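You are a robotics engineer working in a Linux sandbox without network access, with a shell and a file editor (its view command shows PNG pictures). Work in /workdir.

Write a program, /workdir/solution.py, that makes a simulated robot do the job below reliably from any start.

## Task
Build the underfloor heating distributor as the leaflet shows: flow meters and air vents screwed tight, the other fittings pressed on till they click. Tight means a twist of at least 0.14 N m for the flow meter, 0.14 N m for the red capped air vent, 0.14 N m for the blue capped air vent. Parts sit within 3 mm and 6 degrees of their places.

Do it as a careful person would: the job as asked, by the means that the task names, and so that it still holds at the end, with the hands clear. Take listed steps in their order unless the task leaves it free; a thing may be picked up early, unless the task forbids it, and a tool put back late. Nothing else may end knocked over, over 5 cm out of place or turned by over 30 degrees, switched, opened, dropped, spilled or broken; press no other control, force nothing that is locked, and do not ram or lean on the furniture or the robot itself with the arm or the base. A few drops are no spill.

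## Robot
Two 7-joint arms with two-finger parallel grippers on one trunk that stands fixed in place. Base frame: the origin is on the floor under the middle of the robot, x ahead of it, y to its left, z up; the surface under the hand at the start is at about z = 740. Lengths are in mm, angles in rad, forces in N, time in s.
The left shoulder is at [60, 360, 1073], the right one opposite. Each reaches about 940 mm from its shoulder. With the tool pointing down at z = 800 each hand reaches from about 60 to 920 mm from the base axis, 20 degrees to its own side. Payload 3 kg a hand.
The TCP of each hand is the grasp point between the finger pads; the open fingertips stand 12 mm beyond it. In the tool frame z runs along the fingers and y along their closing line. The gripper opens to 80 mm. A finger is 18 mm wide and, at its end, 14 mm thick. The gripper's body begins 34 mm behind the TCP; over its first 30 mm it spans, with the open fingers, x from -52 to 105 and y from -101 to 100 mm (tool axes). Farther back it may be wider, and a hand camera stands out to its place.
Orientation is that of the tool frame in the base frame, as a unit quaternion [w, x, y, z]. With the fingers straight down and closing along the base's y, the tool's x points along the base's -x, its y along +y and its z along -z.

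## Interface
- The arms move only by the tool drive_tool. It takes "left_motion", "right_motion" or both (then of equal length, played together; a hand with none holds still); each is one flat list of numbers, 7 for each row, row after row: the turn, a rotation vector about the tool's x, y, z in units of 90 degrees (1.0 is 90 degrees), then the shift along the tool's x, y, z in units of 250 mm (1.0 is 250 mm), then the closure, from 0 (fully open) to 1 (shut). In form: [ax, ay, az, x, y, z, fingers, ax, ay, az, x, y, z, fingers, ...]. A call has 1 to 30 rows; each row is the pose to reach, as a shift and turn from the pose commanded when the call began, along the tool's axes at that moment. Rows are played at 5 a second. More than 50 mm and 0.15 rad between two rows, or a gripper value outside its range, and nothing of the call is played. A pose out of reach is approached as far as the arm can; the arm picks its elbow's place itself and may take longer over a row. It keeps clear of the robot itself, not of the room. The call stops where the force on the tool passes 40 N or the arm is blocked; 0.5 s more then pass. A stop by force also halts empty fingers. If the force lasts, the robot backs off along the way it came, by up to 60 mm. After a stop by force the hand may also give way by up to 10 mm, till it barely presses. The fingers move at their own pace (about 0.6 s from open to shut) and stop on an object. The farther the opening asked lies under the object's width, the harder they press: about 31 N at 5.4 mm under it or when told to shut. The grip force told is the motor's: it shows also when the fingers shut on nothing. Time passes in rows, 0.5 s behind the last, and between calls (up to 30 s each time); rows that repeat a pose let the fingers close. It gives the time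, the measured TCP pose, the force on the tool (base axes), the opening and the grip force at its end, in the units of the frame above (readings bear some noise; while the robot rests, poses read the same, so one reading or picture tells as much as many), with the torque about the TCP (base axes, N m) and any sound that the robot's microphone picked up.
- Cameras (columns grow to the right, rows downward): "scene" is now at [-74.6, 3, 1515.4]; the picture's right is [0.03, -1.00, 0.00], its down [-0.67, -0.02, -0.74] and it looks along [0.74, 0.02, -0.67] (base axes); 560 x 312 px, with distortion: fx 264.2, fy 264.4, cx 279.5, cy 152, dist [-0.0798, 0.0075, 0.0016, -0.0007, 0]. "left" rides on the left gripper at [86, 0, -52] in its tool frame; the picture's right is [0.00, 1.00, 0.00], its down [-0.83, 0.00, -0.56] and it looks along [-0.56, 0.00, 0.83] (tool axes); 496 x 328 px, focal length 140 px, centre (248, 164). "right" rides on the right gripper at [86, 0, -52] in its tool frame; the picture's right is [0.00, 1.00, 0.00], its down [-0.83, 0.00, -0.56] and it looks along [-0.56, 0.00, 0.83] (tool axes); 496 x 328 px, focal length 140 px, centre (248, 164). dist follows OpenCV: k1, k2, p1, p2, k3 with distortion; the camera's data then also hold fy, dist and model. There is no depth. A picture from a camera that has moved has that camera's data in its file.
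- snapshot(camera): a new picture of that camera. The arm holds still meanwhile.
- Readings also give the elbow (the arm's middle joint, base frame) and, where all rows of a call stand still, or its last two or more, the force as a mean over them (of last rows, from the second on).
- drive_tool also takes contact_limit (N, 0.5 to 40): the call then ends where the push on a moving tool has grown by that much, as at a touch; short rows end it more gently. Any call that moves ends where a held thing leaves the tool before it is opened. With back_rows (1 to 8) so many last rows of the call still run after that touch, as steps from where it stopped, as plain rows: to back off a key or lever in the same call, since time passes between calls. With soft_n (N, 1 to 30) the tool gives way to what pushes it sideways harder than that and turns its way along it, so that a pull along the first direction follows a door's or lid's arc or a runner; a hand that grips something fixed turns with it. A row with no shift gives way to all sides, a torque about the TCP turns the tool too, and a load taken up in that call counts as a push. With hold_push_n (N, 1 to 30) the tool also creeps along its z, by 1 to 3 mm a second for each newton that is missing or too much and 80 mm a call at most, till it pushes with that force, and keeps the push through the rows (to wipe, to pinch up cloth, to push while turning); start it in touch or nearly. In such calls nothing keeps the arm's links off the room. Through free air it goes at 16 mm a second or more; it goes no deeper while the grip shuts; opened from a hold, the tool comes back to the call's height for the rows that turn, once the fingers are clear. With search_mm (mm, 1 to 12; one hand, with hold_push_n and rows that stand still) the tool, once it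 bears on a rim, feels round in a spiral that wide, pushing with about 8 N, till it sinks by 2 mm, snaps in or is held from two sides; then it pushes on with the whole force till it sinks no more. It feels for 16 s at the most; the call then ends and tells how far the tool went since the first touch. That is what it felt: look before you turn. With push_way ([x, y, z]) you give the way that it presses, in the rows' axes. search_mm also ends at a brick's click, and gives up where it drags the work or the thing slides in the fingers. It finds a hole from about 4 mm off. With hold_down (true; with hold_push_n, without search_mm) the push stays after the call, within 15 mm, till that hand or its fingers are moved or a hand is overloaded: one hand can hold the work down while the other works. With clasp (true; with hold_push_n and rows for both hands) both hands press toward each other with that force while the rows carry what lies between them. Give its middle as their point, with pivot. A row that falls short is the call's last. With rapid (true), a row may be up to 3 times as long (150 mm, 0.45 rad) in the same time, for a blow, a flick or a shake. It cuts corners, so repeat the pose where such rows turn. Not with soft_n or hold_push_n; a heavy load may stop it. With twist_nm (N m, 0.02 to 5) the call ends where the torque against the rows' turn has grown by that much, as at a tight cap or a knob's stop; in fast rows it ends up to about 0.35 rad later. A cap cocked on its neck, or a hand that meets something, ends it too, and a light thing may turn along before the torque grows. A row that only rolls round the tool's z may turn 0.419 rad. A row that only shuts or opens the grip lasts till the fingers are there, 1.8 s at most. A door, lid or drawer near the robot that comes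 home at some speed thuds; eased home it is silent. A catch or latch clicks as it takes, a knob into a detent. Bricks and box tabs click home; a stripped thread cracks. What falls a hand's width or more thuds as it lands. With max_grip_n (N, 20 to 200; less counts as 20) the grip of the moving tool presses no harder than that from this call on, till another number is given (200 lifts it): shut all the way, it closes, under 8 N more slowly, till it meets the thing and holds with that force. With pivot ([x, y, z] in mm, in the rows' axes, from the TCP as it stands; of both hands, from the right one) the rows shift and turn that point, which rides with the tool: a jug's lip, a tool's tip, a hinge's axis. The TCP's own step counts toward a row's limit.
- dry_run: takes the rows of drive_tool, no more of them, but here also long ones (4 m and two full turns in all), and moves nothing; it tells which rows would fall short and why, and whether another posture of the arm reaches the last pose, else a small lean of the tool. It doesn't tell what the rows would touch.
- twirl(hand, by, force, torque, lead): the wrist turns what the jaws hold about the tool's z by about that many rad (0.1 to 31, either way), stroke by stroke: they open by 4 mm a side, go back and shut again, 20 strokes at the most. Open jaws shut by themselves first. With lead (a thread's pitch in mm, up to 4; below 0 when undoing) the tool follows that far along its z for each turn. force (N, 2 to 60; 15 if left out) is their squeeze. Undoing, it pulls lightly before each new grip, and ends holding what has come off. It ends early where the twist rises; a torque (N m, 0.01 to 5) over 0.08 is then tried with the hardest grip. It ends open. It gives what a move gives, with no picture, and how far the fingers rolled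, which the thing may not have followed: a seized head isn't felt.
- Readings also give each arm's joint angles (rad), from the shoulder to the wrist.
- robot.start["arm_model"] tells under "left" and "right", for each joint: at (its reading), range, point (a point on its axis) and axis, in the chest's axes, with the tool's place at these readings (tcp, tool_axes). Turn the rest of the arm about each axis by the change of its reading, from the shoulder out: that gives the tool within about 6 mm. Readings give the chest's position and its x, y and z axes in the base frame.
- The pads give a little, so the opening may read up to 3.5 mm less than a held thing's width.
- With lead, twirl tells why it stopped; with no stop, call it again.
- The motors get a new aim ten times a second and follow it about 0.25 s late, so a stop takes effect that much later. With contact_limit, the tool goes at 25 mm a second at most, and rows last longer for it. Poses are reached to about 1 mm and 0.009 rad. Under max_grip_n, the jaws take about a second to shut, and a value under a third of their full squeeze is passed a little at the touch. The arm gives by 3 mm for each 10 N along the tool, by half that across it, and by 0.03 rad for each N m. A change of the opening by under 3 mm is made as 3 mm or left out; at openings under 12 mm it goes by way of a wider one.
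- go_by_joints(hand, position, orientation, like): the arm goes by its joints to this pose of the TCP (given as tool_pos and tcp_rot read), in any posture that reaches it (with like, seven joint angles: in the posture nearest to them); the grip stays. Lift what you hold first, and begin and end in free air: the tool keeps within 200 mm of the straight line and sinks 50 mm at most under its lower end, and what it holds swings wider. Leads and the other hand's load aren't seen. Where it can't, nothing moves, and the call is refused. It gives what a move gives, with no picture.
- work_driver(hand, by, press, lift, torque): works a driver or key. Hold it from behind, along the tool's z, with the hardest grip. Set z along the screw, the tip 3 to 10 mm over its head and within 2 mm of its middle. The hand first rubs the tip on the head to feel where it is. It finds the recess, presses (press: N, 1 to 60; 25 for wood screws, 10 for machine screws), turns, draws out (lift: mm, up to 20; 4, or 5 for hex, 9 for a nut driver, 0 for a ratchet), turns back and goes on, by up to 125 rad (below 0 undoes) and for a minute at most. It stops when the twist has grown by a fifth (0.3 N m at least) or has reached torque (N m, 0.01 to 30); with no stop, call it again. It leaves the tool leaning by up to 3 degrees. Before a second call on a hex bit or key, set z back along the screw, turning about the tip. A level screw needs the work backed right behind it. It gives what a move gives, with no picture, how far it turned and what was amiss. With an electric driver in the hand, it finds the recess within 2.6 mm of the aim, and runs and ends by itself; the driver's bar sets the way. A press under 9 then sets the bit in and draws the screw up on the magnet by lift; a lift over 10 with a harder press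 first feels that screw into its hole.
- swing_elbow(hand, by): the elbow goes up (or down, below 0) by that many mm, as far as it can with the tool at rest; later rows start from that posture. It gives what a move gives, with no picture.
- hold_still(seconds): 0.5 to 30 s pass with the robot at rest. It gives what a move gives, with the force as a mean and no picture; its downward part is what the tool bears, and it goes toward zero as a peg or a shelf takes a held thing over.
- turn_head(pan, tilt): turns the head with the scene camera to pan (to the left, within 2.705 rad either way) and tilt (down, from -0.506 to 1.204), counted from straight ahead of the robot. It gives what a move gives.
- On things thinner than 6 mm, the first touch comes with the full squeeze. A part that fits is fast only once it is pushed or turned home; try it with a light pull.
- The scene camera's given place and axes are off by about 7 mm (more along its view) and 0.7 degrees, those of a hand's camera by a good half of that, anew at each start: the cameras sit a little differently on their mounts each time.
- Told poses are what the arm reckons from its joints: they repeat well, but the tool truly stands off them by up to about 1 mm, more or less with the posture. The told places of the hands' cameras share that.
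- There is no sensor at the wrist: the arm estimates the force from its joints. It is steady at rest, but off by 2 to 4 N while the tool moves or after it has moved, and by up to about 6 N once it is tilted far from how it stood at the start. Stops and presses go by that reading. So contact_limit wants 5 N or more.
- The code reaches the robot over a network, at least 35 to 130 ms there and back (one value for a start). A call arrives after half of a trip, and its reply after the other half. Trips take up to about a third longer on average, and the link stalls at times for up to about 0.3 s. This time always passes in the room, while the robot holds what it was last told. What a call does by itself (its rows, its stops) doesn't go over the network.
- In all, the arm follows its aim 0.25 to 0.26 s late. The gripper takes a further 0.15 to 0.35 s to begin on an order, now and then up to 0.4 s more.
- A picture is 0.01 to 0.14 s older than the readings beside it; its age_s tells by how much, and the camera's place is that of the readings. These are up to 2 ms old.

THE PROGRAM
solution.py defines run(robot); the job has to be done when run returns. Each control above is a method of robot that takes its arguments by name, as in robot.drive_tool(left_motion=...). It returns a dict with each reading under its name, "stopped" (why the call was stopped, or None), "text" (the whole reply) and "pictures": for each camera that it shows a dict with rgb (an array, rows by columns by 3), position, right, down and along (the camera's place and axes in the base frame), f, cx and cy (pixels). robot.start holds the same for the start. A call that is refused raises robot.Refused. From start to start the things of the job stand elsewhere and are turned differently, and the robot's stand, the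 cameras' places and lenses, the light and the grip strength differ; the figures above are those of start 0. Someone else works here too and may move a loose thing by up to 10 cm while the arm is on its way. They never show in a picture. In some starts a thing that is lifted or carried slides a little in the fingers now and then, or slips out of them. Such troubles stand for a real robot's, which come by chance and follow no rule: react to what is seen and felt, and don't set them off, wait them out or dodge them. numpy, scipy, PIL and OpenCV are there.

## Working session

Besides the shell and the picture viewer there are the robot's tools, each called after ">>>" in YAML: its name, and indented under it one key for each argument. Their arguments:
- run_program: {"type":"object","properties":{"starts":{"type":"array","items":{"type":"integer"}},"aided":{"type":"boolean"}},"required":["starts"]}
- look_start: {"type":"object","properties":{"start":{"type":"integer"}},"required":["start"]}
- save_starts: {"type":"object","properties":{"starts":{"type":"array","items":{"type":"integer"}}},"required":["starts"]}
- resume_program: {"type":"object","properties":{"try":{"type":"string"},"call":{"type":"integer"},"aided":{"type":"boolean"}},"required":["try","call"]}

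Start 0 reads:
time: 0.0
left_tool_pos: [562.9, 254.5, 1127.1]
left_tcp_rot: [0.0, 0.0, 1.0, 0.0]
left_wrist_force: [0.0, 0.0, 0.0]
left_ft_torque: [0.0, 0.0, 0.0]
left_opening: 80.0
left_finger_force: 0.0
left_joint angles: [0.101, -0.14, 0.101, 2.082, 0.016, 1.197, 0.195]
left_elbow: [97.0, 347.9, 1397.0]
right_tool_pos: [642.9, -250.6, 1113.9]
right_tcp_rot: [0.001, 0.0, 1.0, 0.0]
right_wrist_force: [0.0, 0.0, 0.0]
right_ft_torque: [0.0, 0.0, 0.0]
right_opening: 80.0
right_finger_force: 0.0
right_joint angles: [0.099, 0.11, 0.091, 1.819, -0.012, 1.213, 0.192]
right_elbow: [174.9, -341.1, 1378.0]
chest position: [-0.0, -0.0, 1073.1]
chest axes: [[1.0, -0.0004, 0.0], [0.0004, 1.0, 0.0], [0.0, 0.0, 1.0]]
head pan, tilt: [0.033, 0.738]
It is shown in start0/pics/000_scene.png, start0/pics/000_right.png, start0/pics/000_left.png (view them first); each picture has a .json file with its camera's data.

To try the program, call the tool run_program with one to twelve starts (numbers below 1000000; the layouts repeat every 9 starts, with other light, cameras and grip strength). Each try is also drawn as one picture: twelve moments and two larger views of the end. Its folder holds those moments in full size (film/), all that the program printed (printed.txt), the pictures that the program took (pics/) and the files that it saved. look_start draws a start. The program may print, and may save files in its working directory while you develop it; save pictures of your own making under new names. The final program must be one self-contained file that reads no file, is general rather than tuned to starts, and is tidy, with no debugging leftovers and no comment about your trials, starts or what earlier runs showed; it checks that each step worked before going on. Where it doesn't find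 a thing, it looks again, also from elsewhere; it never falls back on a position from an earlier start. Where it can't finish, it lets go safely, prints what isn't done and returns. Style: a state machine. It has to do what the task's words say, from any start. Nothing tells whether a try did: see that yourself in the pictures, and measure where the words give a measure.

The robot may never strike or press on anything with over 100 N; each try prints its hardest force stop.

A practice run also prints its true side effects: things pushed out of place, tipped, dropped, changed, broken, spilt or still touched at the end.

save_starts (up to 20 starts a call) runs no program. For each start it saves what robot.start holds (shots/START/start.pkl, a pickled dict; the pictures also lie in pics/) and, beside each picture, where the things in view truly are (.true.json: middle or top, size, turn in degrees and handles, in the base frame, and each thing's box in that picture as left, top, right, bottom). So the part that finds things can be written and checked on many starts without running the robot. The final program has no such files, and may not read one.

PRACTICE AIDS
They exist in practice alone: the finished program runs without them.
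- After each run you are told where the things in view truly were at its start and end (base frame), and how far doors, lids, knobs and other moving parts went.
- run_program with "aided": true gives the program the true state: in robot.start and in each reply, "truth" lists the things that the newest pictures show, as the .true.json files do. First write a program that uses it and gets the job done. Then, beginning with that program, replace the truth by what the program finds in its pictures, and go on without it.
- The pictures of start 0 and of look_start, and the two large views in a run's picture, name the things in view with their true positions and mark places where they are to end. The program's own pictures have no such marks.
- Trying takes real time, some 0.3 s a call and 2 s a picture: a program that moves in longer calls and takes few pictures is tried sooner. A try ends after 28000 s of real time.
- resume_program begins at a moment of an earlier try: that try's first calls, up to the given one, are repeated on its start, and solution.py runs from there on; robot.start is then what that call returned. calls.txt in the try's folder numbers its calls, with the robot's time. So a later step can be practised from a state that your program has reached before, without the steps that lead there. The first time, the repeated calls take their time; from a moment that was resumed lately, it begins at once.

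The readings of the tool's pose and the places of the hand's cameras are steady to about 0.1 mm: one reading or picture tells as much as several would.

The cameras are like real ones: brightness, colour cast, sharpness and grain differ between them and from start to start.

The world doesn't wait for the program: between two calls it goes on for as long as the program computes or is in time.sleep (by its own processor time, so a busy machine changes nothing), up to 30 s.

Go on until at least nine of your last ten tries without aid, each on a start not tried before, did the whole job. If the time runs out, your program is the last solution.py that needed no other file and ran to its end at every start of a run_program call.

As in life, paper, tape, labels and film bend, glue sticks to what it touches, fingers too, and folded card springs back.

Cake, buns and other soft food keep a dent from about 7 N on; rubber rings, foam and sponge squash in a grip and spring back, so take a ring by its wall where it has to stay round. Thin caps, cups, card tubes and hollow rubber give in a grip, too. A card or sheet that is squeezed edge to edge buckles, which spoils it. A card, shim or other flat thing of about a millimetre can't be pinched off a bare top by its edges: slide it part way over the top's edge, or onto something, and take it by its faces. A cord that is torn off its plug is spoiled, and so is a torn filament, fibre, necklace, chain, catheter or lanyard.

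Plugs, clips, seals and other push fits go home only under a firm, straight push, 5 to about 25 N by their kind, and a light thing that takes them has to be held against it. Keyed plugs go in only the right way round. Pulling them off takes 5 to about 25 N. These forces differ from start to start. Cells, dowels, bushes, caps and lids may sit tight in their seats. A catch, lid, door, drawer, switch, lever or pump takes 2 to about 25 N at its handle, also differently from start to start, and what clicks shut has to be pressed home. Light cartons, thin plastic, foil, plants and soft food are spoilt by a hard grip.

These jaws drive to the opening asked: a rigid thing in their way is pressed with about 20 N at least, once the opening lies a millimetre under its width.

```bash
cd /workdir; ls -laR . | head -50; cat start0/pics/*.json; nproc; free -g; python3 -c "import cv2, scipy, numpy; print(cv2.__version__, scipy.__version__, numpy.__version__)"; pip list 2>/dev/null
```

```text
.:
total 16
drwxr-xr-x  4 agent agent 4096 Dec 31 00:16 .
drwxr-xr-x 22 root  root  4096 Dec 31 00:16 ..
drwxr-xr-x  2 agent agent 4096 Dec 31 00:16 pics
drwxr-xr-x  3 agent agent 4096 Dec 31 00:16 start0

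./pics:
total 8
drwxr-xr-x 2 agent agent 4096 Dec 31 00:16 .
drwxr-xr-x 4 agent agent 4096 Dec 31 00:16 ..

./start0:
total 12
drwxr-xr-x 3 agent agent 4096 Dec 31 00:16 .
drwxr-xr-x 4 agent agent 4096 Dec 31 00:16 ..
drwxr-xr-x 2 agent agent 4096 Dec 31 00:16 pics

./start0/pics:
total 788
drwxr-xr-x 2 agent agent   4096 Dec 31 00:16 .
drwxr-xr-x 3 agent agent   4096 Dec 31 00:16 ..
-rw-r--r-- 1 agent agent    189 Jan  1  1970 000_left.json
-rw-r--r-- 1 agent agent 221781 Jan  1  1970 000_left.png
-rw-r--r-- 1 agent agent    195 Jan  1  1970 000_right.json
-rw-r--r-- 1 agent agent 266904 Jan  1  1970 000_right.png
-rw-r--r-- 1 agent agent    271 Jan  1  1970 000_scene.json
-rw-r--r-- 1 agent agent 290788 Jan  1  1970 000_scene.png
{"position": [475.7, 254.7, 1178.8], "right": [-0.0013, 1.0, 0.0], "down": [0.8267, 0.001, 0.5627], "along": [0.5627, 0.0008, -0.8267], "f": 140.1, "cx": 248.0, "cy": 164.0, "age_s": 0.023}{"position": [556.7, -250.8, 1165.5], "right": [-0.0021, 1.0, -0.0006], "down": [0.8259, 0.0021, 0.5639], "along": [0.5639, 0.0006, -0.8259], "f": 140.1, "cx": 248.0, "cy": 164.0, "age_s": 0.016}{"position": [-74.6, 3.0, 1515.4], "right": [0.032, -0.9995, 0.0], "down": [-0.6729, -0.0215, -0.7394], "along": [0.739, 0.0236, -0.6733], "f": 264.2, "cx": 279.5, "cy": 152.0, "fy": 264.4, "dist": [-0.0798, 0.0075, 0.0016, -0.0007, 0], "model": "radial", "age_s": 0.038}2
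               total        used        free      shared  buff/cache   available
Mem:               3           0           3           0           0           3
Swap:              0           0           0
4.12.0 1.16.1 2.3.5
```

View /workdir/start0/pics/000_scene.png

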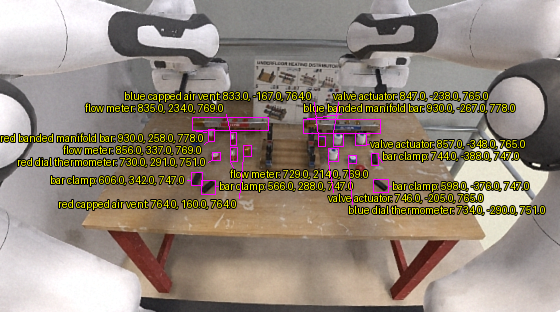

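View /workdir/start0/pics/000_right.png

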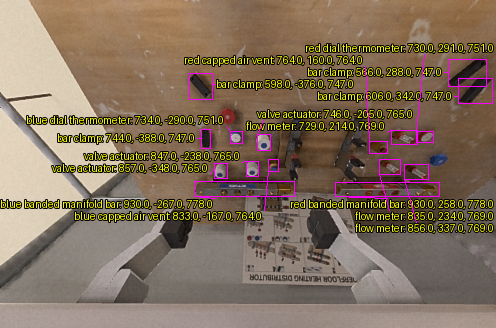

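View /workdir/start0/pics/000_left.png

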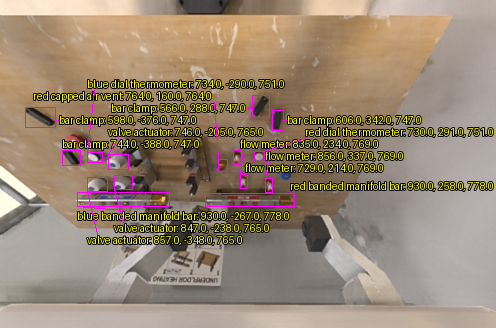

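>>> save_starts:
  starts: [0,1,2,3,4,5,6,7,8,9,10,11,12,13,14,15,16,17]

```text
shots/0: start.pkl, pics/000_scene.true.json, pics/000_right.true.json, pics/000_left.true.json
shots/1: start.pkl, pics/000_scene.true.json, pics/000_right.true.json, pics/000_left.true.json
shots/2: start.pkl, pics/000_scene.true.json, pics/000_right.true.json, pics/000_left.true.json
shots/3: start.pkl, pics/000_scene.true.json, pics/000_right.true.json, pics/000_left.true.json
shots/4: start.pkl, pics/000_scene.true.json, pics/000_right.true.json, pics/000_left.true.json
shots/5: start.pkl, pics/000_scene.true.json, pics/000_right.true.json, pics/000_left.true.json
shots/6: start.pkl, pics/000_scene.true.json, pics/000_right.true.json, pics/000_left.true.json
shots/7: start.pkl, pics/000_scene.true.json, pics/000_right.true.json, pics/000_left.true.json
shots/8: start.pkl, pics/000_scene.true.json, pics/000_right.true.json, pics/000_left.true.json
shots/9: start.pkl, pics/000_scene.true.json, pics/000_right.true.json, pics/000_left.true.json
shots/10: start.pkl, pics/000_scene.true.json, pics/000_right.true.json, pics/000_left.true.json
shots/11: start.pkl, pics/000_scene.true.json, pics/000_right.true.json, pics/000_left.true.json
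shots/12: start.pkl, pics/000_scene.true.json, pics/000_right.true.json, pics/000_left.true.json
shots/13: start.pkl, pics/000_scene.true.json, pics/000_right.true.json, pics/000_left.true.json
shots/14: start.pkl, pics/000_scene.true.json, pics/000_right.true.json, pics/000_left.true.json
shots/15: start.pkl, pics/000_scene.true.json, pics/000_right.true.json, pics/000_left.true.json
shots/16: start.pkl, pics/000_scene.true.json, pics/000_right.true.json, pics/000_left.true.json
shots/17: start.pkl, pics/000_scene.true.json, pics/000_right.true.json, pics/000_left.true.json
```

>>> look_start:
  start: 1

```text
time: 0.0
left_tool_pos: [538.4, 285.5, 1108.4]
left_tcp_rot: [0.0, 0.0, 1.0, 0.0]
left_wrist_force: [0.0, 0.0, 0.0]
left_ft_torque: [0.0, 0.0, 0.0]
left_opening: 80.1
left_finger_force: 0.0
left_joint angles: [0.065, -0.218, 0.084, 2.217, 0.019, 1.145, 0.138]
left_elbow: [71.0, 351.9, 1399.0]
right_tool_pos: [491.0, -190.9, 1056.4]
right_tcp_rot: [0.0, 0.0, 1.0, 0.0]
right_wrist_force: [0.0, 0.0, 0.0]
right_ft_torque: [0.0, 0.0, 0.0]
right_opening: 80.1
right_finger_force: 0.0
right_joint angles: [0.234, -0.237, 0.134, 2.372, 0.037, 1.005, 0.346]
right_elbow: [61.9, -347.9, 1399.0]
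chest position: [0.2, -0.1, 1073.1]
chest axes: [[1.0, -0.0004, 0.0], [0.0004, 1.0, 0.0], [0.0, 0.0, 1.0]]
head pan, tilt: [-0.089, 0.754]
pictures: runs/002_start1/pics/000_scene.png, runs/002_start1/pics/000_right.png, runs/002_start1/pics/000_left.png
```

```bash
cd /workdir; ls -R shots/0 runs; cat shots/0/pics/000_scene.true.json; echo; python3 -c "
import pickle
s=pickle.load(open('shots/0/start.pkl','rb'))
for k,v in s.items():
    if k=='pictures':
        for c,p in v.items(): print(c,{a:(b if a!='rgb' else b.shape) for a,b in p.items()})
    else: print(k,':',v)
"
```

```text
runs:
002_start1

runs/002_start1:
pics

runs/002_start1/pics:
000_left.json
000_left.png
000_right.json
000_right.png
000_scene.json
000_scene.png

shots/0:
pics
start.pkl

shots/0/pics:
000_left.json
000_left.png
000_left.true.json
000_right.json
000_right.png
000_right.true.json
000_scene.json
000_scene.png
000_scene.true.json
{"time_s": 0.0, "things": [{"name": "red banded manifold bar", "centre": [930.0, 258.0, 778.0], "size": [361.0, 41.0, 60.0], "yaw": -90.0, "tilt": 0, "foot_top_z": [748.0, 808.0], "box": [192, 117, 268, 130]}, {"name": "blue banded manifold bar", "centre": [930.0, -267.0, 778.0], "size": [361.0, 41.0, 60.0], "yaw": -90.0, "tilt": 0, "foot_top_z": [748.0, 808.0], "box": [303, 119, 380, 133]}, {"name": "bar clamp", "centre": [566.0, 288.0, 747.0], "size": [20.0, 56.0, 14.0], "yaw": -123.0, "tilt": 0, "foot_top_z": [740.0, 754.0], "box": [201, 180, 215, 194]}, {"name": "bar clamp", "centre": [606.0, 342.0, 747.0], "size": [20.0, 56.0, 14.0], "yaw": -94.0, "tilt": 0, "foot_top_z": [740.0, 754.0], "box": [191, 172, 202, 185]}, {"name": "bar clamp", "centre": [598.0, -376.0, 747.0], "size": [20.0, 56.0, 14.0], "yaw": -52.0, "tilt": 0, "foot_top_z": [740.0, 754.0], "box":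 [373, 179, 388, 192]}, {"name": "bar clamp", "centre": [744.0, -388.0, 747.0], "size": [20.0, 56.0, 14.0], "yaw": -95.0, "tilt": 0, "foot_top_z": [740.0, 754.0], "box": [371, 153, 378, 165]}, {"name": "flow meter", "centre": [729.0, 214.0, 769.0], "size": [26.0, 26.0, 59.0], "yaw": -76.0, "tilt": 0, "foot_top_z": [740.0, 799.0], "box": [230, 147, 237, 161]}, {"name": "flow meter", "centre": [835.0, 234.0, 769.0], "size": [26.0, 26.0, 59.0], "yaw": -120.0, "tilt": 0, "foot_top_z": [740.0, 799.0], "box": [230, 132, 236, 145]}, {"name": "flow meter", "centre": [856.0, 337.0, 769.0], "size": [26.0, 26.0, 59.0], "yaw": -126.0, "tilt": 0, "foot_top_z": [740.0, 799.0], "box": [208, 129, 214, 141]}, {"name": "valve actuator", "centre": [847.0, -238.0, 765.0], "size": [39.0, 39.0, 51.0], "yaw": -81.0, "tilt": 0, "foot_top_z": [740.0, 791.0], "box": [333, 133, 343, 146]}, {"name": "valve actuator", "centre": [746.0, -205.0, 765.0], "size": [39.0, 39.0, 51.0], "yaw": -112.0, "tilt": 0, "foot_top_z": [740.0, 791.0], "box": [328, 148, 338, 161]}, {"name": "valve actuator", "centre": [857.0, -348.0, 765.0], "size": [39.0, 39.0, 51.0], "yaw": -60.0, "tilt": 0, "foot_top_z": [740.0, 791.0], "box": [355, 133, 366, 145]}, {"name": "red capped air vent", "centre": [764.0, 160.0, 764.0], "size": [29.0, 29.0, 49.0], "yaw": -65.0, "tilt": 0, "foot_top_z": [740.0, 789.0], "box": [243, 145, 251, 156]}, {"name": "blue capped air vent", "centre": [833.0, -167.0, 764.0], "size": [29.0, 29.0, 49.0], "yaw": -117.0, "tilt": 0, "foot_top_z": [740.0, 789.0], "box": [318, 136, 325, 146]}, {"name": "red dial thermometer", "centre": [730.0, 291.0, 751.0], "size": [34.0, 34.0, 22.0], "yaw": -97.0, "tilt": 0, "foot_top_z": [740.0, 762.0], "box": [212, 152, 220, 160]}, {"name": "blue dial thermometer", "centre":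 [734.0, -290.0, 751.0], "size": [34.0, 34.0, 22.0], "yaw": -63.0, "tilt": 0, "foot_top_z": [740.0, 762.0], "box": [348, 155, 356, 163]}]}
stopped : None
text : time: 0.0
left_tool_pos: [562.9, 254.5, 1127.1]
left_tcp_rot: [0.0, 0.0, 1.0, 0.0]
left_wrist_force: [0.0, 0.0, 0.0]
left_ft_torque: [0.0, 0.0, 0.0]
left_opening: 80.0
left_finger_force: 0.0
left_joint angles: [0.101, -0.14, 0.101, 2.082, 0.016, 1.197, 0.195]
left_elbow: [97.0, 347.9, 1397.0]
right_tool_pos: [642.9, -250.6, 1113.9]
right_tcp_rot: [0.001, 0.0, 1.0, 0.0]
right_wrist_force: [0.0, 0.0, 0.0]
right_ft_torque: [0.0, 0.0, 0.0]
right_opening: 80.0
right_finger_force: 0.0
right_joint angles: [0.099, 0.11, 0.091, 1.819, -0.012, 1.213, 0.192]
right_elbow: [174.9, -341.1, 1378.0]
chest position: [-0.0, -0.0, 1073.1]
chest axes: [[1.0, -0.0004, 0.0], [0.0004, 1.0, 0.0], [0.0, 0.0, 1.0]]
head pan, tilt: [0.033, 0.738]
time : 0.0
left_tool_pos : [562.9, 254.5, 1127.1]
left_tcp_rot : [0.0, 0.0, 1.0, 0.0]
left_wrist_force : [0.0, 0.0, 0.0]
left_ft_torque : [0.0, 0.0, 0.0]
left_opening : 80.0
left_finger_force : 0.0
left_joint angles : [0.101, -0.14, 0.101, 2.082, 0.016, 1.197, 0.195]
left_elbow : [97.0, 347.9, 1397.0]
right_tool_pos : [642.9, -250.6, 1113.9]
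right_tcp_rot : [0.001, 0.0, 1.0, 0.0]
right_wrist_force : [0.0, 0.0, 0.0]
right_ft_torque : [0.0, 0.0, 0.0]
right_opening : 80.0
right_finger_force : 0.0
right_joint angles : [0.099, 0.11, 0.091, 1.819, -0.012, 1.213, 0.192]
right_elbow : [174.9, -341.1, 1378.0]
chest position : [-0.0, -0.0, 1073.1]
chest axes : [[1.0, -0.0004, 0.0], [0.0004, 1.0, 0.0], [0.0, 0.0, 1.0]]
head pan, tilt : [0.033, 0.738]
scene {'position': array([ -74.6,    3. , 1515.4]), 'right': array([ 0.032 , -0.9995,  0.    ]), 'down': array([-0.6729, -0.0215, -0.7394]), 'along': array([ 0.739 ,  0.0236, -0.6733]), 'f': 264.2, 'cx': 279.5, 'cy': 152.0, 'fy': 264.4, 'dist': array([-0.0798,  0.0075,  0.0016, -0.0007,  0.    ]), 'model': 'radial', 'age_s': 0.038, 'rgb': (312, 560, 3)}
right {'position': array([ 556.7, -250.8, 1165.5]), 'right': array([-2.1e-03,  1.0e+00, -6.0e-04]), 'down': array([0.8259, 0.0021, 0.5639]), 'along': array([ 5.639e-01,  6.000e-04, -8.259e-01]), 'f': 140.1, 'cx': 248.0, 'cy': 164.0, 'age_s': 0.016, 'rgb': (328, 496, 3)}
left {'position': array([ 475.7,  254.7, 1178.8]), 'right': array([-0.0013,  1.    ,  0.    ]), 'down': array([0.8267, 0.001 , 0.5627]), 'along': array([ 5.627e-01,  8.000e-04, -8.267e-01]), 'f': 140.1, 'cx': 248.0, 'cy': 164.0, 'age_s': 0.023, 'rgb': (328, 496, 3)}
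arm_model : {'left': {'at': [0.10088, -0.13893, 0.10053, 2.08218, 0.01518, 1.19817, 0.19548], 'range': [[-2.86234, 2.86234], [-1.72788, 1.72788], [-2.86234, 2.86234], [0.10472, 3.03687], [-2.86234, 2.86234], [-0.57596, 3.12414], [-3.64774, 2.07694]], 'point': [[60.0, 360.0, 0.0], [60.0, 360.0, 0.0], [16.5, 364.4, 313.0], [96.5, 348.0, 324.3], [476.6, 271.6, 261.1], [476.6, 271.6, 261.1], [562.8, 254.6, 154.1]], 'axis': [[0.0, 0.0, -1.0], [0.1008, 0.9949, 0.0], [0.1377, -0.014, -0.9904], [0.1991, 0.9799, 0.0139], [-0.9135, 0.1805, 0.3646], [0.1938, 0.9811, -0.0002], [0.0006, 0.0001, 1.0]], 'slides': [False, False, False, False, False, False, False], 'tcp': [562.8, 254.6, 54.1], 'tool_axes': [[-1.0, -0.0005, 0.0006], [-0.0005, 1.0, -0.0001], [-0.0006, -0.0001, -1.0]]}, 'right': {'at': [0.09948, 0.11013, 0.09076, 1.81898, -0.01134, 1.21213, 0.19234], 'range': [[-2.86234, 2.86234], [-1.72788, 1.72788], [-2.86234, 2.86234], [0.10472, 3.03687], [-2.86234, 2.86234], [-0.57596, 3.12414], [-3.64774, 2.07694]], 'point': [[60.0, -360.0, 0.0], [60.0, -360.0, 0.0], [94.6, -356.5, 314.1], [175.1, -341.0, 305.1], [556.6, -267.2, 247.8], [556.6, -267.2, 247.8], [643.0, -250.3, 140.9]], 'axis': [[0.0, 0.0, 1.0], [-0.0994, 0.9951, 0.0], [0.1094, 0.0109, 0.9939], [-0.1886, 0.982, 0.01], [0.9192, 0.18, -0.3502], [-0.1925, 0.9813, -0.0007], [0.001, -0.0005, -1.0]], 'slides': [False, False, False, False, False, False, False], 'tcp': [643.1, -250.3, 40.9], 'tool_axes': [[-1.0, -0.0013, -0.001], [-0.0013, 1.0, -0.0005], [0.001, -0.0005, -1.0]]}}
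```

View /workdir/runs/002_start1/pics/000_scene.png

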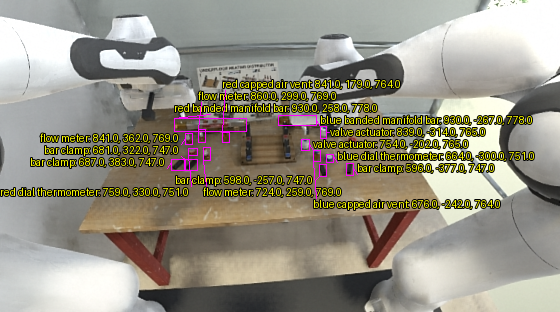

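```bash
cd /workdir; mkdir -p v; python3 -c "
import pickle,cv2,json
for s in range(18):
    seen={}
    for c in ['scene','left','right']:
        for t in json.load(open(f'shots/{s}/pics/000_{c}.true.json'))['things']:
            seen[(t['name'],tuple(t['centre']))]=t
    S=pickle.load(open(f'shots/{s}/start.pkl','rb'))
    print('==',s,len(seen),S['left_tool_pos'],S['right_tool_pos'],S['chest position'],S['head pan, tilt'], S['pictures']['left']['f'])
    if s<10:
      for k,t in seen.items(): print('   ',t['name'],t['centre'],t['size'],t['yaw'],t['tilt'])
S=pickle.load(open('shots/0/start.pkl','rb'))
im=S['pictures']['scene']['rgb'][40:220,160:420,::-1]
cv2.imwrite('v/a.png',cv2.resize(im,None,fx=5,fy=5,interpolation=cv2.INTER_CUBIC))
im=S['pictures']['right']['rgb'][50:300,170:496,::-1][::-1,::-1]
cv2.imwrite('v/b.png',cv2.resize(im,None,fx=4,fy=4,interpolation=cv2.INTER_CUBIC))
"
```

```text
== 0 16 [562.9, 254.5, 1127.1] [642.9, -250.6, 1113.9] [-0.0, -0.0, 1073.1] [0.033, 0.738] 140.1
    red banded manifold bar [930.0, 258.0, 778.0] [361.0, 41.0, 60.0] -90.0 0
    blue banded manifold bar [930.0, -267.0, 778.0] [361.0, 41.0, 60.0] -90.0 0
    bar clamp [566.0, 288.0, 747.0] [20.0, 56.0, 14.0] -123.0 0
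    bar clamp [606.0, 342.0, 747.0] [20.0, 56.0, 14.0] -94.0 0
    bar clamp [598.0, -376.0, 747.0] [20.0, 56.0, 14.0] -52.0 0
    bar clamp [744.0, -388.0, 747.0] [20.0, 56.0, 14.0] -95.0 0
    flow meter [729.0, 214.0, 769.0] [26.0, 26.0, 59.0] -76.0 0
    flow meter [835.0, 234.0, 769.0] [26.0, 26.0, 59.0] -120.0 0
    flow meter [856.0, 337.0, 769.0] [26.0, 26.0, 59.0] -126.0 0
    valve actuator [847.0, -238.0, 765.0] [39.0, 39.0, 51.0] -81.0 0
    valve actuator [746.0, -205.0, 765.0] [39.0, 39.0, 51.0] -112.0 0
    valve actuator [857.0, -348.0, 765.0] [39.0, 39.0, 51.0] -60.0 0
    red capped air vent [764.0, 160.0, 764.0] [29.0, 29.0, 49.0] -65.0 0
    blue capped air vent [833.0, -167.0, 764.0] [29.0, 29.0, 49.0] -117.0 0
    red dial thermometer [730.0, 291.0, 751.0] [34.0, 34.0, 22.0] -97.0 0
    blue dial thermometer [734.0, -290.0, 751.0] [34.0, 34.0, 22.0] -63.0 0
== 1 16 [538.4, 285.5, 1108.4] [491.0, -190.9, 1056.4] [0.2, -0.1, 1073.1] [-0.089, 0.754] 140.1
    red banded manifold bar [930.0, 258.0, 778.0] [361.0, 41.0, 60.0] -90.0 0
    blue banded manifold bar [930.0, -267.0, 778.0] [361.0, 41.0, 60.0] -90.0 0
    bar clamp [681.0, 322.0, 747.0] [20.0, 56.0, 14.0] -118.0 0
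    bar clamp [687.0, 383.0, 747.0] [20.0, 56.0, 14.0] -119.0 0
    bar clamp [598.0, -257.0, 747.0] [20.0, 56.0, 14.0] -86.0 0
    bar clamp [596.0, -377.0, 747.0] [20.0, 56.0, 14.0] -115.0 0
    flow meter [724.0, 259.0, 769.0] [26.0, 26.0, 59.0] -112.0 0
    flow meter [860.0, 299.0, 769.0] [26.0, 26.0, 59.0] -88.0 0
    flow meter [841.0, 362.0, 769.0] [26.0, 26.0, 59.0] -109.0 0
    valve actuator [754.0, -202.0, 765.0] [39.0, 39.0, 51.0] -108.0 0
    valve actuator [839.0, -314.0, 765.0] [39.0, 39.0, 51.0] -112.0 0
    valve actuator [843.0, -381.0, 765.0] [39.0, 39.0, 51.0] -66.0 0
    red capped air vent [841.0, 179.0, 764.0] [29.0, 29.0, 49.0] -54.0 0
    blue capped air vent [676.0, -242.0, 764.0] [29.0, 29.0, 49.0] -112.0 0
    red dial thermometer [759.0, 330.0, 751.0] [34.0, 34.0, 22.0] -90.0 0
    blue dial thermometer [664.0, -300.0, 751.0] [34.0, 34.0, 22.0] -83.0 0
== 2 16 [582.4, 316.4, 1129.5] [549.3, -274.7, 1059.7] [0.0, -0.2, 1072.9] [-0.047, 0.75] 140.1
    red banded manifold bar [930.0, 258.0, 778.0] [361.0, 41.0, 60.0] -90.0 0
    blue banded manifold bar [930.0, -267.0, 778.0] [361.0, 41.0, 60.0] -90.0 0
    bar clamp [560.0, 254.0, 747.0] [20.0, 56.0, 14.0] -105.0 0
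    bar clamp [564.0, 328.0, 747.0] [20.0, 56.0, 14.0] -60.0 0
    bar clamp [689.0, -292.0, 747.0] [20.0, 56.0, 14.0] -74.0 0
    bar clamp [631.0, -473.0, 747.0] [20.0, 56.0, 14.0] -113.0 0
    flow meter [835.0, 139.0, 769.0] [26.0, 26.0, 59.0] -78.0 0
    flow meter [849.0, 243.0, 769.0] [26.0, 26.0, 59.0] -121.0 0
    flow meter [848.0, 378.0, 769.0] [26.0, 26.0, 59.0] -58.0 0
    valve actuator [828.0, -186.0, 765.0] [39.0, 39.0, 51.0] -123.0 0
    valve actuator [738.0, -198.0, 765.0] [39.0, 39.0, 51.0] -87.0 0
    valve actuator [858.0, -429.0, 765.0] [39.0, 39.0, 51.0] -69.0 0
    red capped air vent [755.0, 197.0, 764.0] [29.0, 29.0, 49.0] -126.0 0
    blue capped air vent [650.0, -234.0, 764.0] [29.0, 29.0, 49.0] -88.0 0
    red dial thermometer [801.0, 320.0, 751.0] [34.0, 34.0, 22.0] -81.0 0
    blue dial thermometer [795.0, -263.0, 751.0] [34.0, 34.0, 22.0] -126.0 0
== 3 16 [502.8, 235.8, 1114.1] [597.7, -205.3, 1031.5] [-0.1, -0.0, 1073.0] [0.148, 0.745] 140.1
    red banded manifold bar [930.0, 359.0, 778.0] [361.0, 41.0, 60.0] -90.0 0
    blue banded manifold bar [930.0, -166.0, 778.0] [361.0, 41.0, 60.0] -90.0 0
    bar clamp [603.0, 346.0, 747.0] [20.0, 56.0, 14.0] -96.0 0
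    bar clamp [619.0, 510.0, 747.0] [20.0, 56.0, 14.0] -128.0 0
    bar clamp [670.0, -271.0, 747.0] [20.0, 56.0, 14.0] -117.0 0
    bar clamp [586.0, -233.0, 747.0] [20.0, 56.0, 14.0] -111.0 0
    flow meter [779.0, 284.0, 769.0] [26.0, 26.0, 59.0] -128.0 0
    flow meter [859.0, 424.0, 769.0] [26.0, 26.0, 59.0] -93.0 0
    flow meter [857.0, 494.0, 769.0] [26.0, 26.0, 59.0] -92.0 0
    valve actuator [824.0, -140.0, 765.0] [39.0, 39.0, 51.0] -105.0 0
    valve actuator [764.0, -112.0, 765.0] [39.0, 39.0, 51.0] -85.0 0
    valve actuator [833.0, -206.0, 765.0] [39.0, 39.0, 51.0] -116.0 0
    red capped air vent [822.0, 215.0, 764.0] [29.0, 29.0, 49.0] -112.0 0
    blue capped air vent [692.0, -182.0, 764.0] [29.0, 29.0, 49.0] -65.0 0
    red dial thermometer [700.0, 393.0, 751.0] [34.0, 34.0, 22.0] -84.0 0
    blue dial thermometer [758.0, -223.0, 751.0] [34.0, 34.0, 22.0] -122.0 0
== 4 16 [609.7, 225.6, 1028.6] [597.6, -273.9, 1119.9] [-0.1, 0.0, 1073.1] [-0.007, 0.754] 140.1
    red banded manifold bar [930.0, 258.0, 778.0] [361.0, 41.0, 60.0] -90.0 0
    blue banded manifold bar [930.0, -267.0, 778.0] [361.0, 41.0, 60.0] -90.0 0
    bar clamp [693.0, 241.0, 747.0] [20.0, 56.0, 14.0] -122.0 0
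    bar clamp [655.0, 434.0, 747.0] [20.0, 56.0, 14.0] -52.0 0
    bar clamp [579.0, -348.0, 747.0] [20.0, 56.0, 14.0] -97.0 0
    bar clamp [748.0, -493.0, 747.0] [20.0, 56.0, 14.0] -92.0 0
    flow meter [774.0, 130.0, 769.0] [26.0, 26.0, 59.0] -94.0 0
    flow meter [799.0, 226.0, 769.0] [26.0, 26.0, 59.0] -103.0 0
    flow meter [836.0, 350.0, 769.0] [26.0, 26.0, 59.0] -71.0 0
    valve actuator [775.0, -258.0, 765.0] [39.0, 39.0, 51.0] -103.0 0
    valve actuator [839.0, -257.0, 765.0] [39.0, 39.0, 51.0] -92.0 0
    valve actuator [860.0, -363.0, 765.0] [39.0, 39.0, 51.0] -75.0 0
    red capped air vent [718.0, 168.0, 764.0] [29.0, 29.0, 49.0] -60.0 0
    blue capped air vent [753.0, -177.0, 764.0] [29.0, 29.0, 49.0] -114.0 0
    red dial thermometer [705.0, 305.0, 751.0] [34.0, 34.0, 22.0] -86.0 0
    blue dial thermometer [698.0, -322.0, 751.0] [34.0, 34.0, 22.0] -120.0 0
== 5 16 [481.6, 200.1, 1078.6] [618.5, -198.5, 1117.5] [-0.0, -0.1, 1073.1] [0.016, 0.773] 140.1
    red banded manifold bar [930.0, 258.0, 778.0] [361.0, 41.0, 60.0] -90.0 0
    blue banded manifold bar [930.0, -267.0, 778.0] [361.0, 41.0, 60.0] -90.0 0
    bar clamp [742.0, 324.0, 747.0] [20.0, 56.0, 14.0] -109.0 0
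    bar clamp [566.0, 419.0, 747.0] [20.0, 56.0, 14.0] -61.0 0
    bar clamp [783.0, -399.0, 747.0] [20.0, 56.0, 14.0] -89.0 0
    bar clamp [701.0, -395.0, 747.0] [20.0, 56.0, 14.0] -80.0 0
    flow meter [790.0, 252.0, 769.0] [26.0, 26.0, 59.0] -107.0 0
    flow meter [730.0, 264.0, 769.0] [26.0, 26.0, 59.0] -115.0 0
    flow meter [844.0, 387.0, 769.0] [26.0, 26.0, 59.0] -98.0 0
    valve actuator [825.0, -209.0, 765.0] [39.0, 39.0, 51.0] -83.0 0
    valve actuator [855.0, -295.0, 765.0] [39.0, 39.0, 51.0] -77.0 0
    valve actuator [848.0, -357.0, 765.0] [39.0, 39.0, 51.0] -98.0 0
    red capped air vent [770.0, 170.0, 764.0] [29.0, 29.0, 49.0] -123.0 0
    blue capped air vent [702.0, -276.0, 764.0] [29.0, 29.0, 49.0] -104.0 0
    red dial thermometer [824.0, 323.0, 751.0] [34.0, 34.0, 22.0] -114.0 0
    blue dial thermometer [639.0, -331.0, 751.0] [34.0, 34.0, 22.0] -110.0 0
== 6 16 [552.1, 232.2, 1073.0] [616.4, -249.0, 1034.7] [0.1, -0.1, 1072.9] [0.037, 0.749] 140.1
    red banded manifold bar [930.0, 258.0, 778.0] [361.0, 41.0, 60.0] -90.0 0
    blue banded manifold bar [930.0, -267.0, 778.0] [361.0, 41.0, 60.0] -90.0 0
    bar clamp [764.0, 291.0, 747.0] [20.0, 56.0, 14.0] -62.0 0
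    bar clamp [582.0, 432.0, 747.0] [20.0, 56.0, 14.0] -127.0 0
    bar clamp [580.0, -295.0, 747.0] [20.0, 56.0, 14.0] -69.0 0
    bar clamp [578.0, -406.0, 747.0] [20.0, 56.0, 14.0] -124.0 0
    flow meter [767.0, 219.0, 769.0] [26.0, 26.0, 59.0] -110.0 0
    flow meter [858.0, 240.0, 769.0] [26.0, 26.0, 59.0] -117.0 0
    flow meter [834.0, 345.0, 769.0] [26.0, 26.0, 59.0] -95.0 0
    valve actuator [845.0, -200.0, 765.0] [39.0, 39.0, 51.0] -102.0 0
    valve actuator [851.0, -265.0, 765.0] [39.0, 39.0, 51.0] -65.0 0
    valve actuator [845.0, -428.0, 765.0] [39.0, 39.0, 51.0] -97.0 0
    red capped air vent [638.0, 108.0, 764.0] [29.0, 29.0, 49.0] -112.0 0
    blue capped air vent [686.0, -231.0, 764.0] [29.0, 29.0, 49.0] -82.0 0
    red dial thermometer [683.0, 310.0, 751.0] [34.0, 34.0, 22.0] -118.0 0
    blue dial thermometer [801.0, -346.0, 751.0] [34.0, 34.0, 22.0] -85.0 0
== 7 16 [576.7, 234.4, 1126.4] [550.8, -189.6, 1097.1] [0.0, 0.1, 1072.9] [-0.099, 0.794] 140.1
    red banded manifold bar [930.0, 258.0, 778.0] [361.0, 41.0, 60.0] -90.0 0
    blue banded manifold bar [930.0, -267.0, 778.0] [361.0, 41.0, 60.0] -90.0 0
    bar clamp [678.0, 255.0, 747.0] [20.0, 56.0, 14.0] -105.0 0
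    bar clamp [561.0, 316.0, 747.0] [20.0, 56.0, 14.0] -100.0 0
    bar clamp [664.0, -356.0, 747.0] [20.0, 56.0, 14.0] -87.0 0
    bar clamp [692.0, -464.0, 747.0] [20.0, 56.0, 14.0] -107.0 0
    flow meter [785.0, 197.0, 769.0] [26.0, 26.0, 59.0] -87.0 0
    flow meter [839.0, 266.0, 769.0] [26.0, 26.0, 59.0] -88.0 0
    flow meter [837.0, 429.0, 769.0] [26.0, 26.0, 59.0] -113.0 0
    valve actuator [832.0, -167.0, 765.0] [39.0, 39.0, 51.0] -94.0 0
    valve actuator [732.0, -240.0, 765.0] [39.0, 39.0, 51.0] -126.0 0
    valve actuator [844.0, -259.0, 765.0] [39.0, 39.0, 51.0] -117.0 0
    red capped air vent [726.0, 188.0, 764.0] [29.0, 29.0, 49.0] -122.0 0
    blue capped air vent [662.0, -228.0, 764.0] [29.0, 29.0, 49.0] -115.0 0
    red dial thermometer [781.0, 316.0, 751.0] [34.0, 34.0, 22.0] -105.0 0
    blue dial thermometer [777.0, -330.0, 751.0] [34.0, 34.0, 22.0] -106.0 0
== 8 16 [554.1, 307.3, 1120.9] [519.1, -223.1, 1042.8] [-0.0, 0.1, 1073.0] [-0.012, 0.749] 140.1
    red banded manifold bar [930.0, 259.0, 778.0] [361.0, 41.0, 60.0] -90.0 0
    blue banded manifold bar [930.0, -266.0, 778.0] [361.0, 41.0, 60.0] -90.0 0
    bar clamp [569.0, 225.0, 747.0] [20.0, 56.0, 14.0] -102.0 0
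    bar clamp [817.0, 460.0, 747.0] [20.0, 56.0, 14.0] -93.0 0
    bar clamp [568.0, -323.0, 747.0] [20.0, 56.0, 14.0] -70.0 0
    bar clamp [653.0, -423.0, 747.0] [20.0, 56.0, 14.0] -96.0 0
    flow meter [818.0, 161.0, 769.0] [26.0, 26.0, 59.0] -94.0 0
    flow meter [835.0, 232.0, 769.0] [26.0, 26.0, 59.0] -86.0 0
    flow meter [847.0, 401.0, 769.0] [26.0, 26.0, 59.0] -98.0 0
    valve actuator [787.0, -183.0, 765.0] [39.0, 39.0, 51.0] -91.0 0
    valve actuator [815.0, -255.0, 765.0] [39.0, 39.0, 51.0] -72.0 0
    valve actuator [837.0, -432.0, 765.0] [39.0, 39.0, 51.0] -69.0 0
    red capped air vent [734.0, 199.0, 764.0] [29.0, 29.0, 49.0] -97.0 0
    blue capped air vent [693.0, -243.0, 764.0] [29.0, 29.0, 49.0] -90.0 0
    red dial thermometer [853.0, 289.0, 751.0] [34.0, 34.0, 22.0] -61.0 0
    blue dial thermometer [772.0, -330.0, 751.0] [34.0, 34.0, 22.0] -102.0 0
== 9 16 [575.9, 192.1, 1025.8] [572.6, -178.4, 1043.4] [-0.0, -0.2, 1073.2] [-0.051, 0.778] 140.1
    red banded manifold bar [930.0, 258.0, 778.0] [361.0, 41.0, 60.0] -90.0 0
    blue banded manifold bar [930.0, -267.0, 778.0] [361.0, 41.0, 60.0] -90.0 0
    bar clamp [566.0, 288.0, 747.0] [20.0, 56.0, 14.0] -123.0 0
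    bar clamp [606.0, 342.0, 747.0] [20.0, 56.0, 14.0] -94.0 0
    bar clamp [598.0, -376.0, 747.0] [20.0, 56.0, 14.0] -52.0 0
    bar clamp [744.0, -388.0, 747.0] [20.0, 56.0, 14.0] -95.0 0
    flow meter [729.0, 214.0, 769.0] [26.0, 26.0, 59.0] -76.0 0
    flow meter [835.0, 234.0, 769.0] [26.0, 26.0, 59.0] -120.0 0
    flow meter [856.0, 337.0, 769.0] [26.0, 26.0, 59.0] -126.0 0
    valve actuator [847.0, -238.0, 765.0] [39.0, 39.0, 51.0] -81.0 0
    valve actuator [746.0, -205.0, 765.0] [39.0, 39.0, 51.0] -112.0 0
    valve actuator [857.0, -348.0, 765.0] [39.0, 39.0, 51.0] -60.0 0
    red capped air vent [764.0, 160.0, 764.0] [29.0, 29.0, 49.0] -65.0 0
    blue capped air vent [833.0, -167.0, 764.0] [29.0, 29.0, 49.0] -117.0 0
    red dial thermometer [730.0, 291.0, 751.0] [34.0, 34.0, 22.0] -97.0 0
    blue dial thermometer [734.0, -290.0, 751.0] [34.0, 34.0, 22.0] -63.0 0
== 10 16 [646.1, 243.7, 1094.3] [511.6, -222.7, 1131.2] [0.0, 0.1, 1073.1] [-0.024, 0.738] 140.1
== 11 16 [556.1, 214.8, 1033.4] [600.3, -250.2, 1067.3] [-0.1, 0.0, 1073.1] [0.021, 0.763] 140.1
== 12 16 [453.4, 294.9, 1026.2] [570.5, -110.2, 1099.3] [-0.0, 0.0, 1073.1] [0.141, 0.757] 140.1
== 13 16 [481.6, 236.1, 1082.0] [540.7, -289.9, 1080.1] [-0.0, -0.1, 1073.1] [0.099, 0.791] 140.1
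== 14 16 [620.6, 274.2, 1089.1] [534.4, -223.7, 1077.4] [-0.0, -0.0, 1073.1] [-0.014, 0.771] 140.1
== 15 16 [628.1, 216.6, 1099.4] [637.0, -222.0, 1092.5] [0.0, 0.0, 1073.1] [-0.019, 0.754] 140.1
== 16 16 [538.8, 272.2, 1111.0] [464.5, -218.1, 1102.8] [-0.1, 0.0, 1073.1] [0.033, 0.735] 140.1
== 17 16 [558.7, 324.0, 1079.4] [566.3, -162.4, 1078.3] [0.0, -0.1, 1072.9] [0.012, 0.775] 140.1
```

View /workdir/v/a.png

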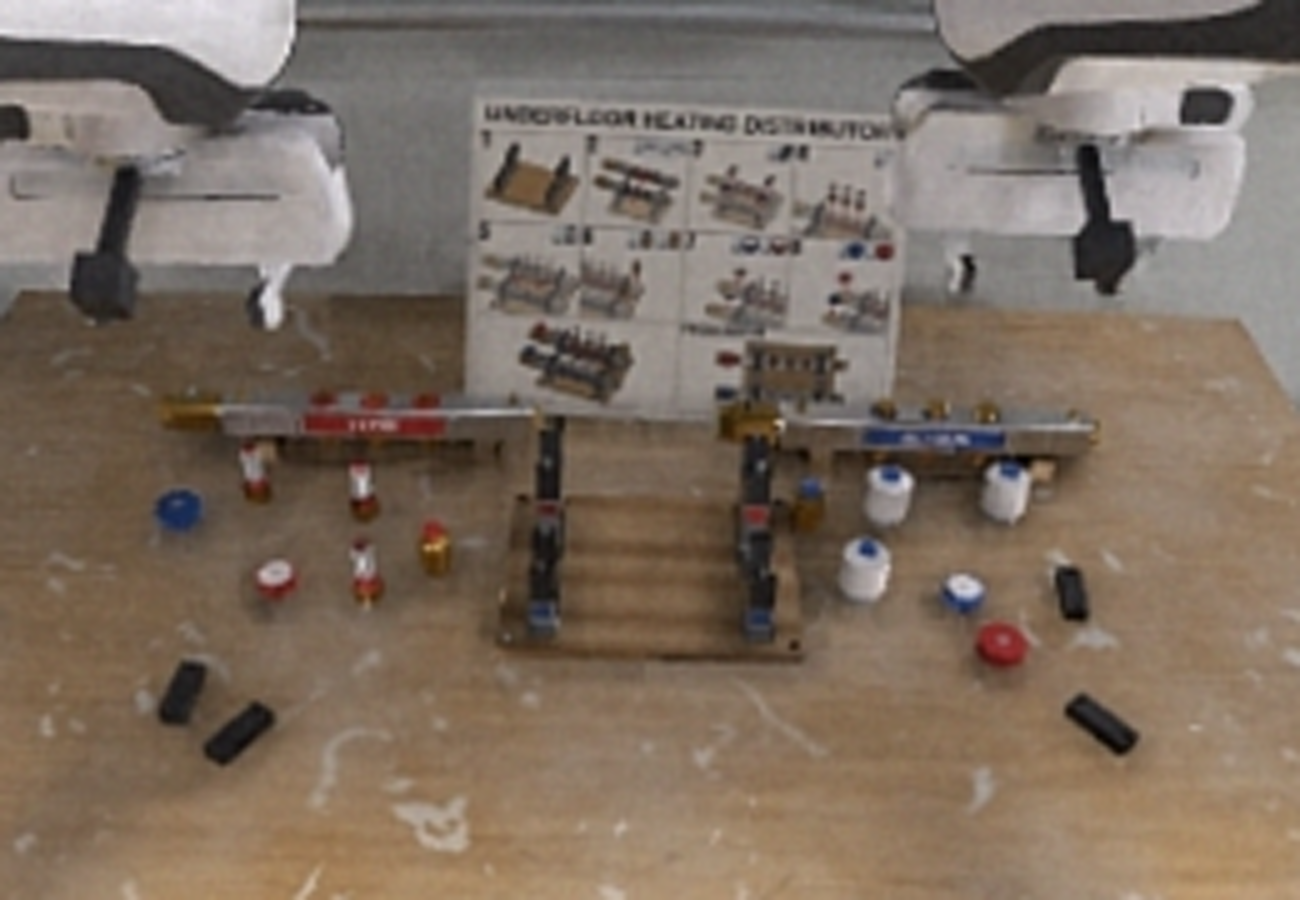

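View /workdir/v/b.png

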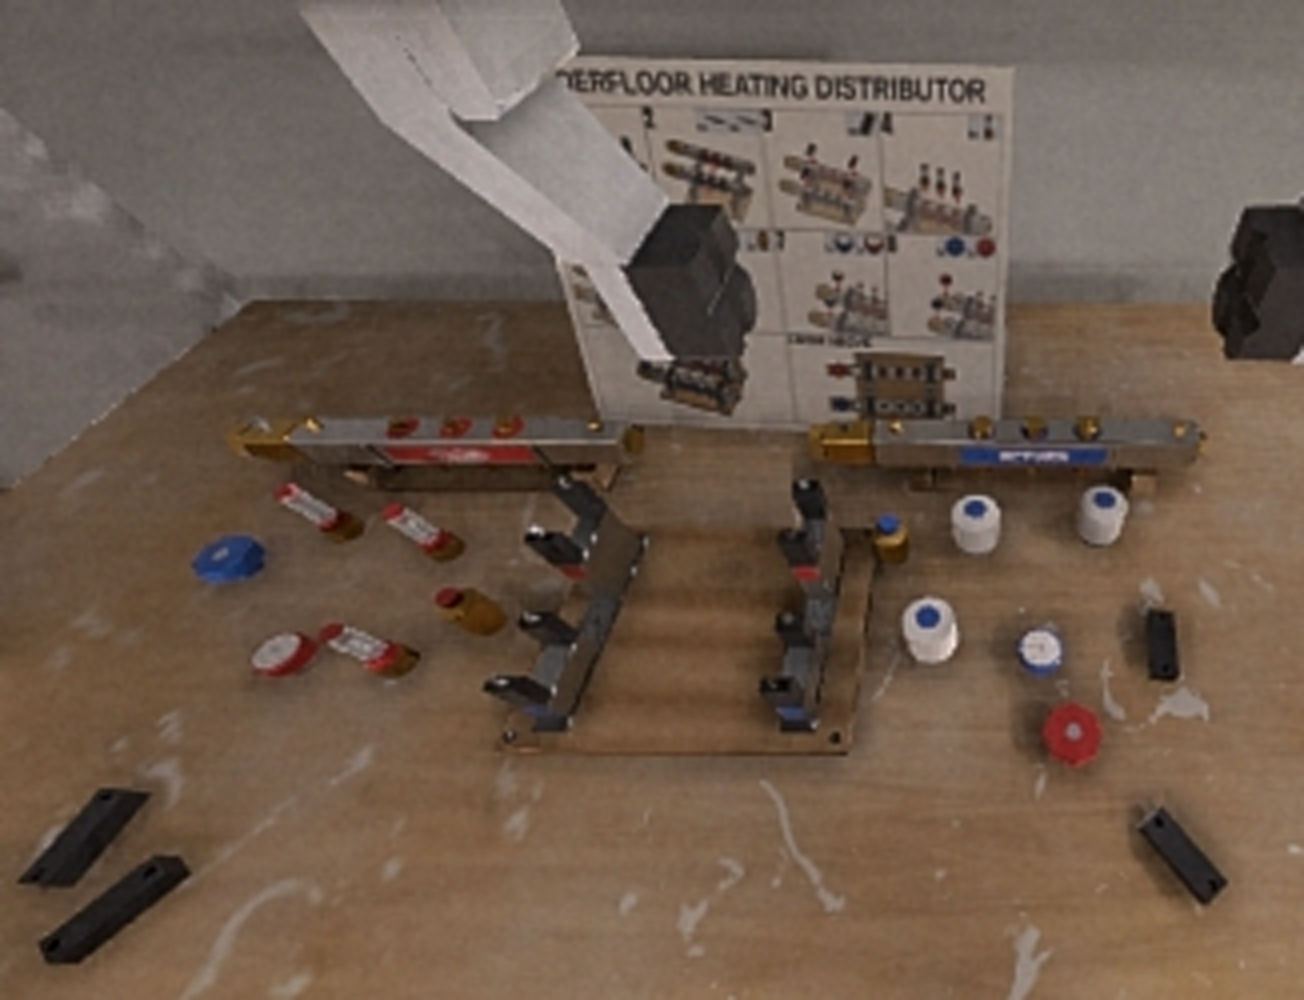

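```bash
mkdir -p /workdir/dev; cd /workdir; cat > dev/lib0.py <<'EOF'
import numpy as np, pickle, cv2
from scipy.spatial.transform import Rotation as Rot
def q2R(q): return Rot.from_quat([q[1],q[2],q[3],q[0]]).as_matrix()
def R2q(R):
    x,y,z,w=Rot.from_matrix(R).as_quat(); return [float(w),float(x),float(y),float(z)]
DOWN=np.diag([-1.,1,-1])
def Rz(d): return Rot.from_euler('z',d,degrees=True).as_matrix()
def Ry(d): return Rot.from_euler('y',d,degrees=True).as_matrix()
def Rx(d): return Rot.from_euler('x',d,degrees=True).as_matrix()
class Bot:
    def __init__(s,robot):
        s.r=robot; s.last=robot.start; s.grip={'left':0.,'right':0.}; s.n=0
    def pose(s,h): return np.array(s.last[h+'_tool_pos'],float), q2R(s.last[h+'_tcp_rot'])
    def rows(s,h,p,R,step=40,ang=0.13,grip=None,extra=0):
        p0,R0=s.pose(h); d=R0.T@(np.array(p,float)-p0); rv=Rot.from_matrix(R0.T@R).as_rotvec()
        n=max(1,int(np.ceil(max(np.linalg.norm(d)/step,np.linalg.norm(rv)/ang))))
        g=s.grip[h] if grip is None else grip
        s.grip[h]=g
        out=[[*(rv*k/n/(np.pi/2)),*(d*k/n/250),g] for k in range(1,n+1)]
        return out+[out[-1]]*extra
    def drive(s,h,rows,**kw):
        s.last=s.r.drive_tool(**{h+'_motion':[float(x) for r in rows for x in r]},**kw); return s.last
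    def move(s,h,p,R,step=40,grip=None,extra=0,show=False,**kw):
        while True:
            rows=s.rows(h,p,R,step,grip=grip,extra=extra)
            r=s.drive(h,rows[:30],**kw)
            if len(rows)<=30 or r['stopped']: break
        pp,RR=s.pose(h)
        print('move',h,np.round(p,1),'err',np.round(pp-p,1),np.round(Rot.from_matrix(RR@R.T).as_rotvec(),3),'F',r[h+'_wrist_force'],'open',r[h+'_opening'],'stop',r['stopped'],'pics',list(r.get('pictures',{})))
        if show: print(r['text'])
        return r
    def snap(s,cam,name):
        r=s.r.snapshot(camera=cam); s.last=r
        pickle.dump(r,open(name+'.pkl','wb')); return r
    def dry(s,h,p,R):
        rows=s.rows(h,p,R,step=50,ang=0.15)
        if len(rows)>30: rows=s.rows(h,p,R,step=100,ang=0.3)
        r=s.r.dry_run(**{h+'_motion':[float(x) for r in rows for x in r]})
        return r
EOF
python3 - <<'EOF'
import pickle,numpy as np,cv2
S=pickle.load(open('/workdir/shots/0/start.pkl','rb'))
def ray(p,u,v):
    if 'dist' in p:
        x,y=cv2.undistortPoints(np.array([[[u,v]]],float),np.array([[p['f'],0,p['cx']],[0,p['fy'],p['cy']],[0,0,1]]),p['dist'])[0,0]
    else: x,y=(u-p['cx'])/p['f'],(v-p['cy'])/p['f']
    return p['position'],x*p['right']+y*p['down']+p['along']
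def tri(rs):
    A=0;b=0
    for o,d in rs:
        d=d/np.linalg.norm(d);M=np.eye(3)-np.outer(d,d);A=A+M;b=b+M@o
    return np.linalg.solve(A,b)
sc=S['pictures']['scene'];ri=S['pictures']['right']
f=lambda x,y:ray(sc,160+x/5-.5,40+y/5-.5)
g=lambda x,y:ray(ri,495.5-x/4,299.5-y/4)
print(tri([f(890,422),g(1002,428)]),tri([f(467,410),g(603,422)]),tri([f(908,108),g(1012,68)]))
print(tri([f(803,655),g(850,750)]),tri([f(497,648),g(497,748)]),tri([f(790,500),g(880,530)]))
print(tri([f(1002,643),g(1073,733)]),tri([f(180,505),g(228,555)]))
EOF
cat > dev/e1.py <<'EOF'
def run(robot):
    b=Bot(robot)
    r=b.move('right',[650,-250,1050],DOWN,show=True)
    print(r.keys())
    for h,y in (('right',-267),('left',258)):
      for tilt in (0,15,30,45):
        for z in (800,860,950):
            print(h,tilt,z,b.dry(h,[930,y,z],Ry(-tilt)@DOWN)['text'])
    for x in (900,950,1000):
        print(x,b.dry('right',[x,-60,900],Ry(-45)@DOWN)['text'])
    b.move('right',[850,-100,950],Ry(-30)@DOWN); print(b.snap('right','a1')['text'])
    b.move('right',[930,-80,920],Ry(-40)@DOWN); b.snap('right','a2')
EOF
cat dev/lib0.py dev/e1.py > solution.py
```

```text
[1026.89199055 -261.76023231  712.18835208] [1008.53150989  172.04770453  733.53718694] [1191.74524067 -265.74309895  985.19739776]
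[ 665.73478623 -142.69467633  739.89917108] [663.10500025 108.72032247 745.41449317] [ 865.37744805 -144.5082175   738.09410225]
[ 672.98508645 -304.47695515  754.33026907] [820.20115065 409.81981887 758.39672555]
```

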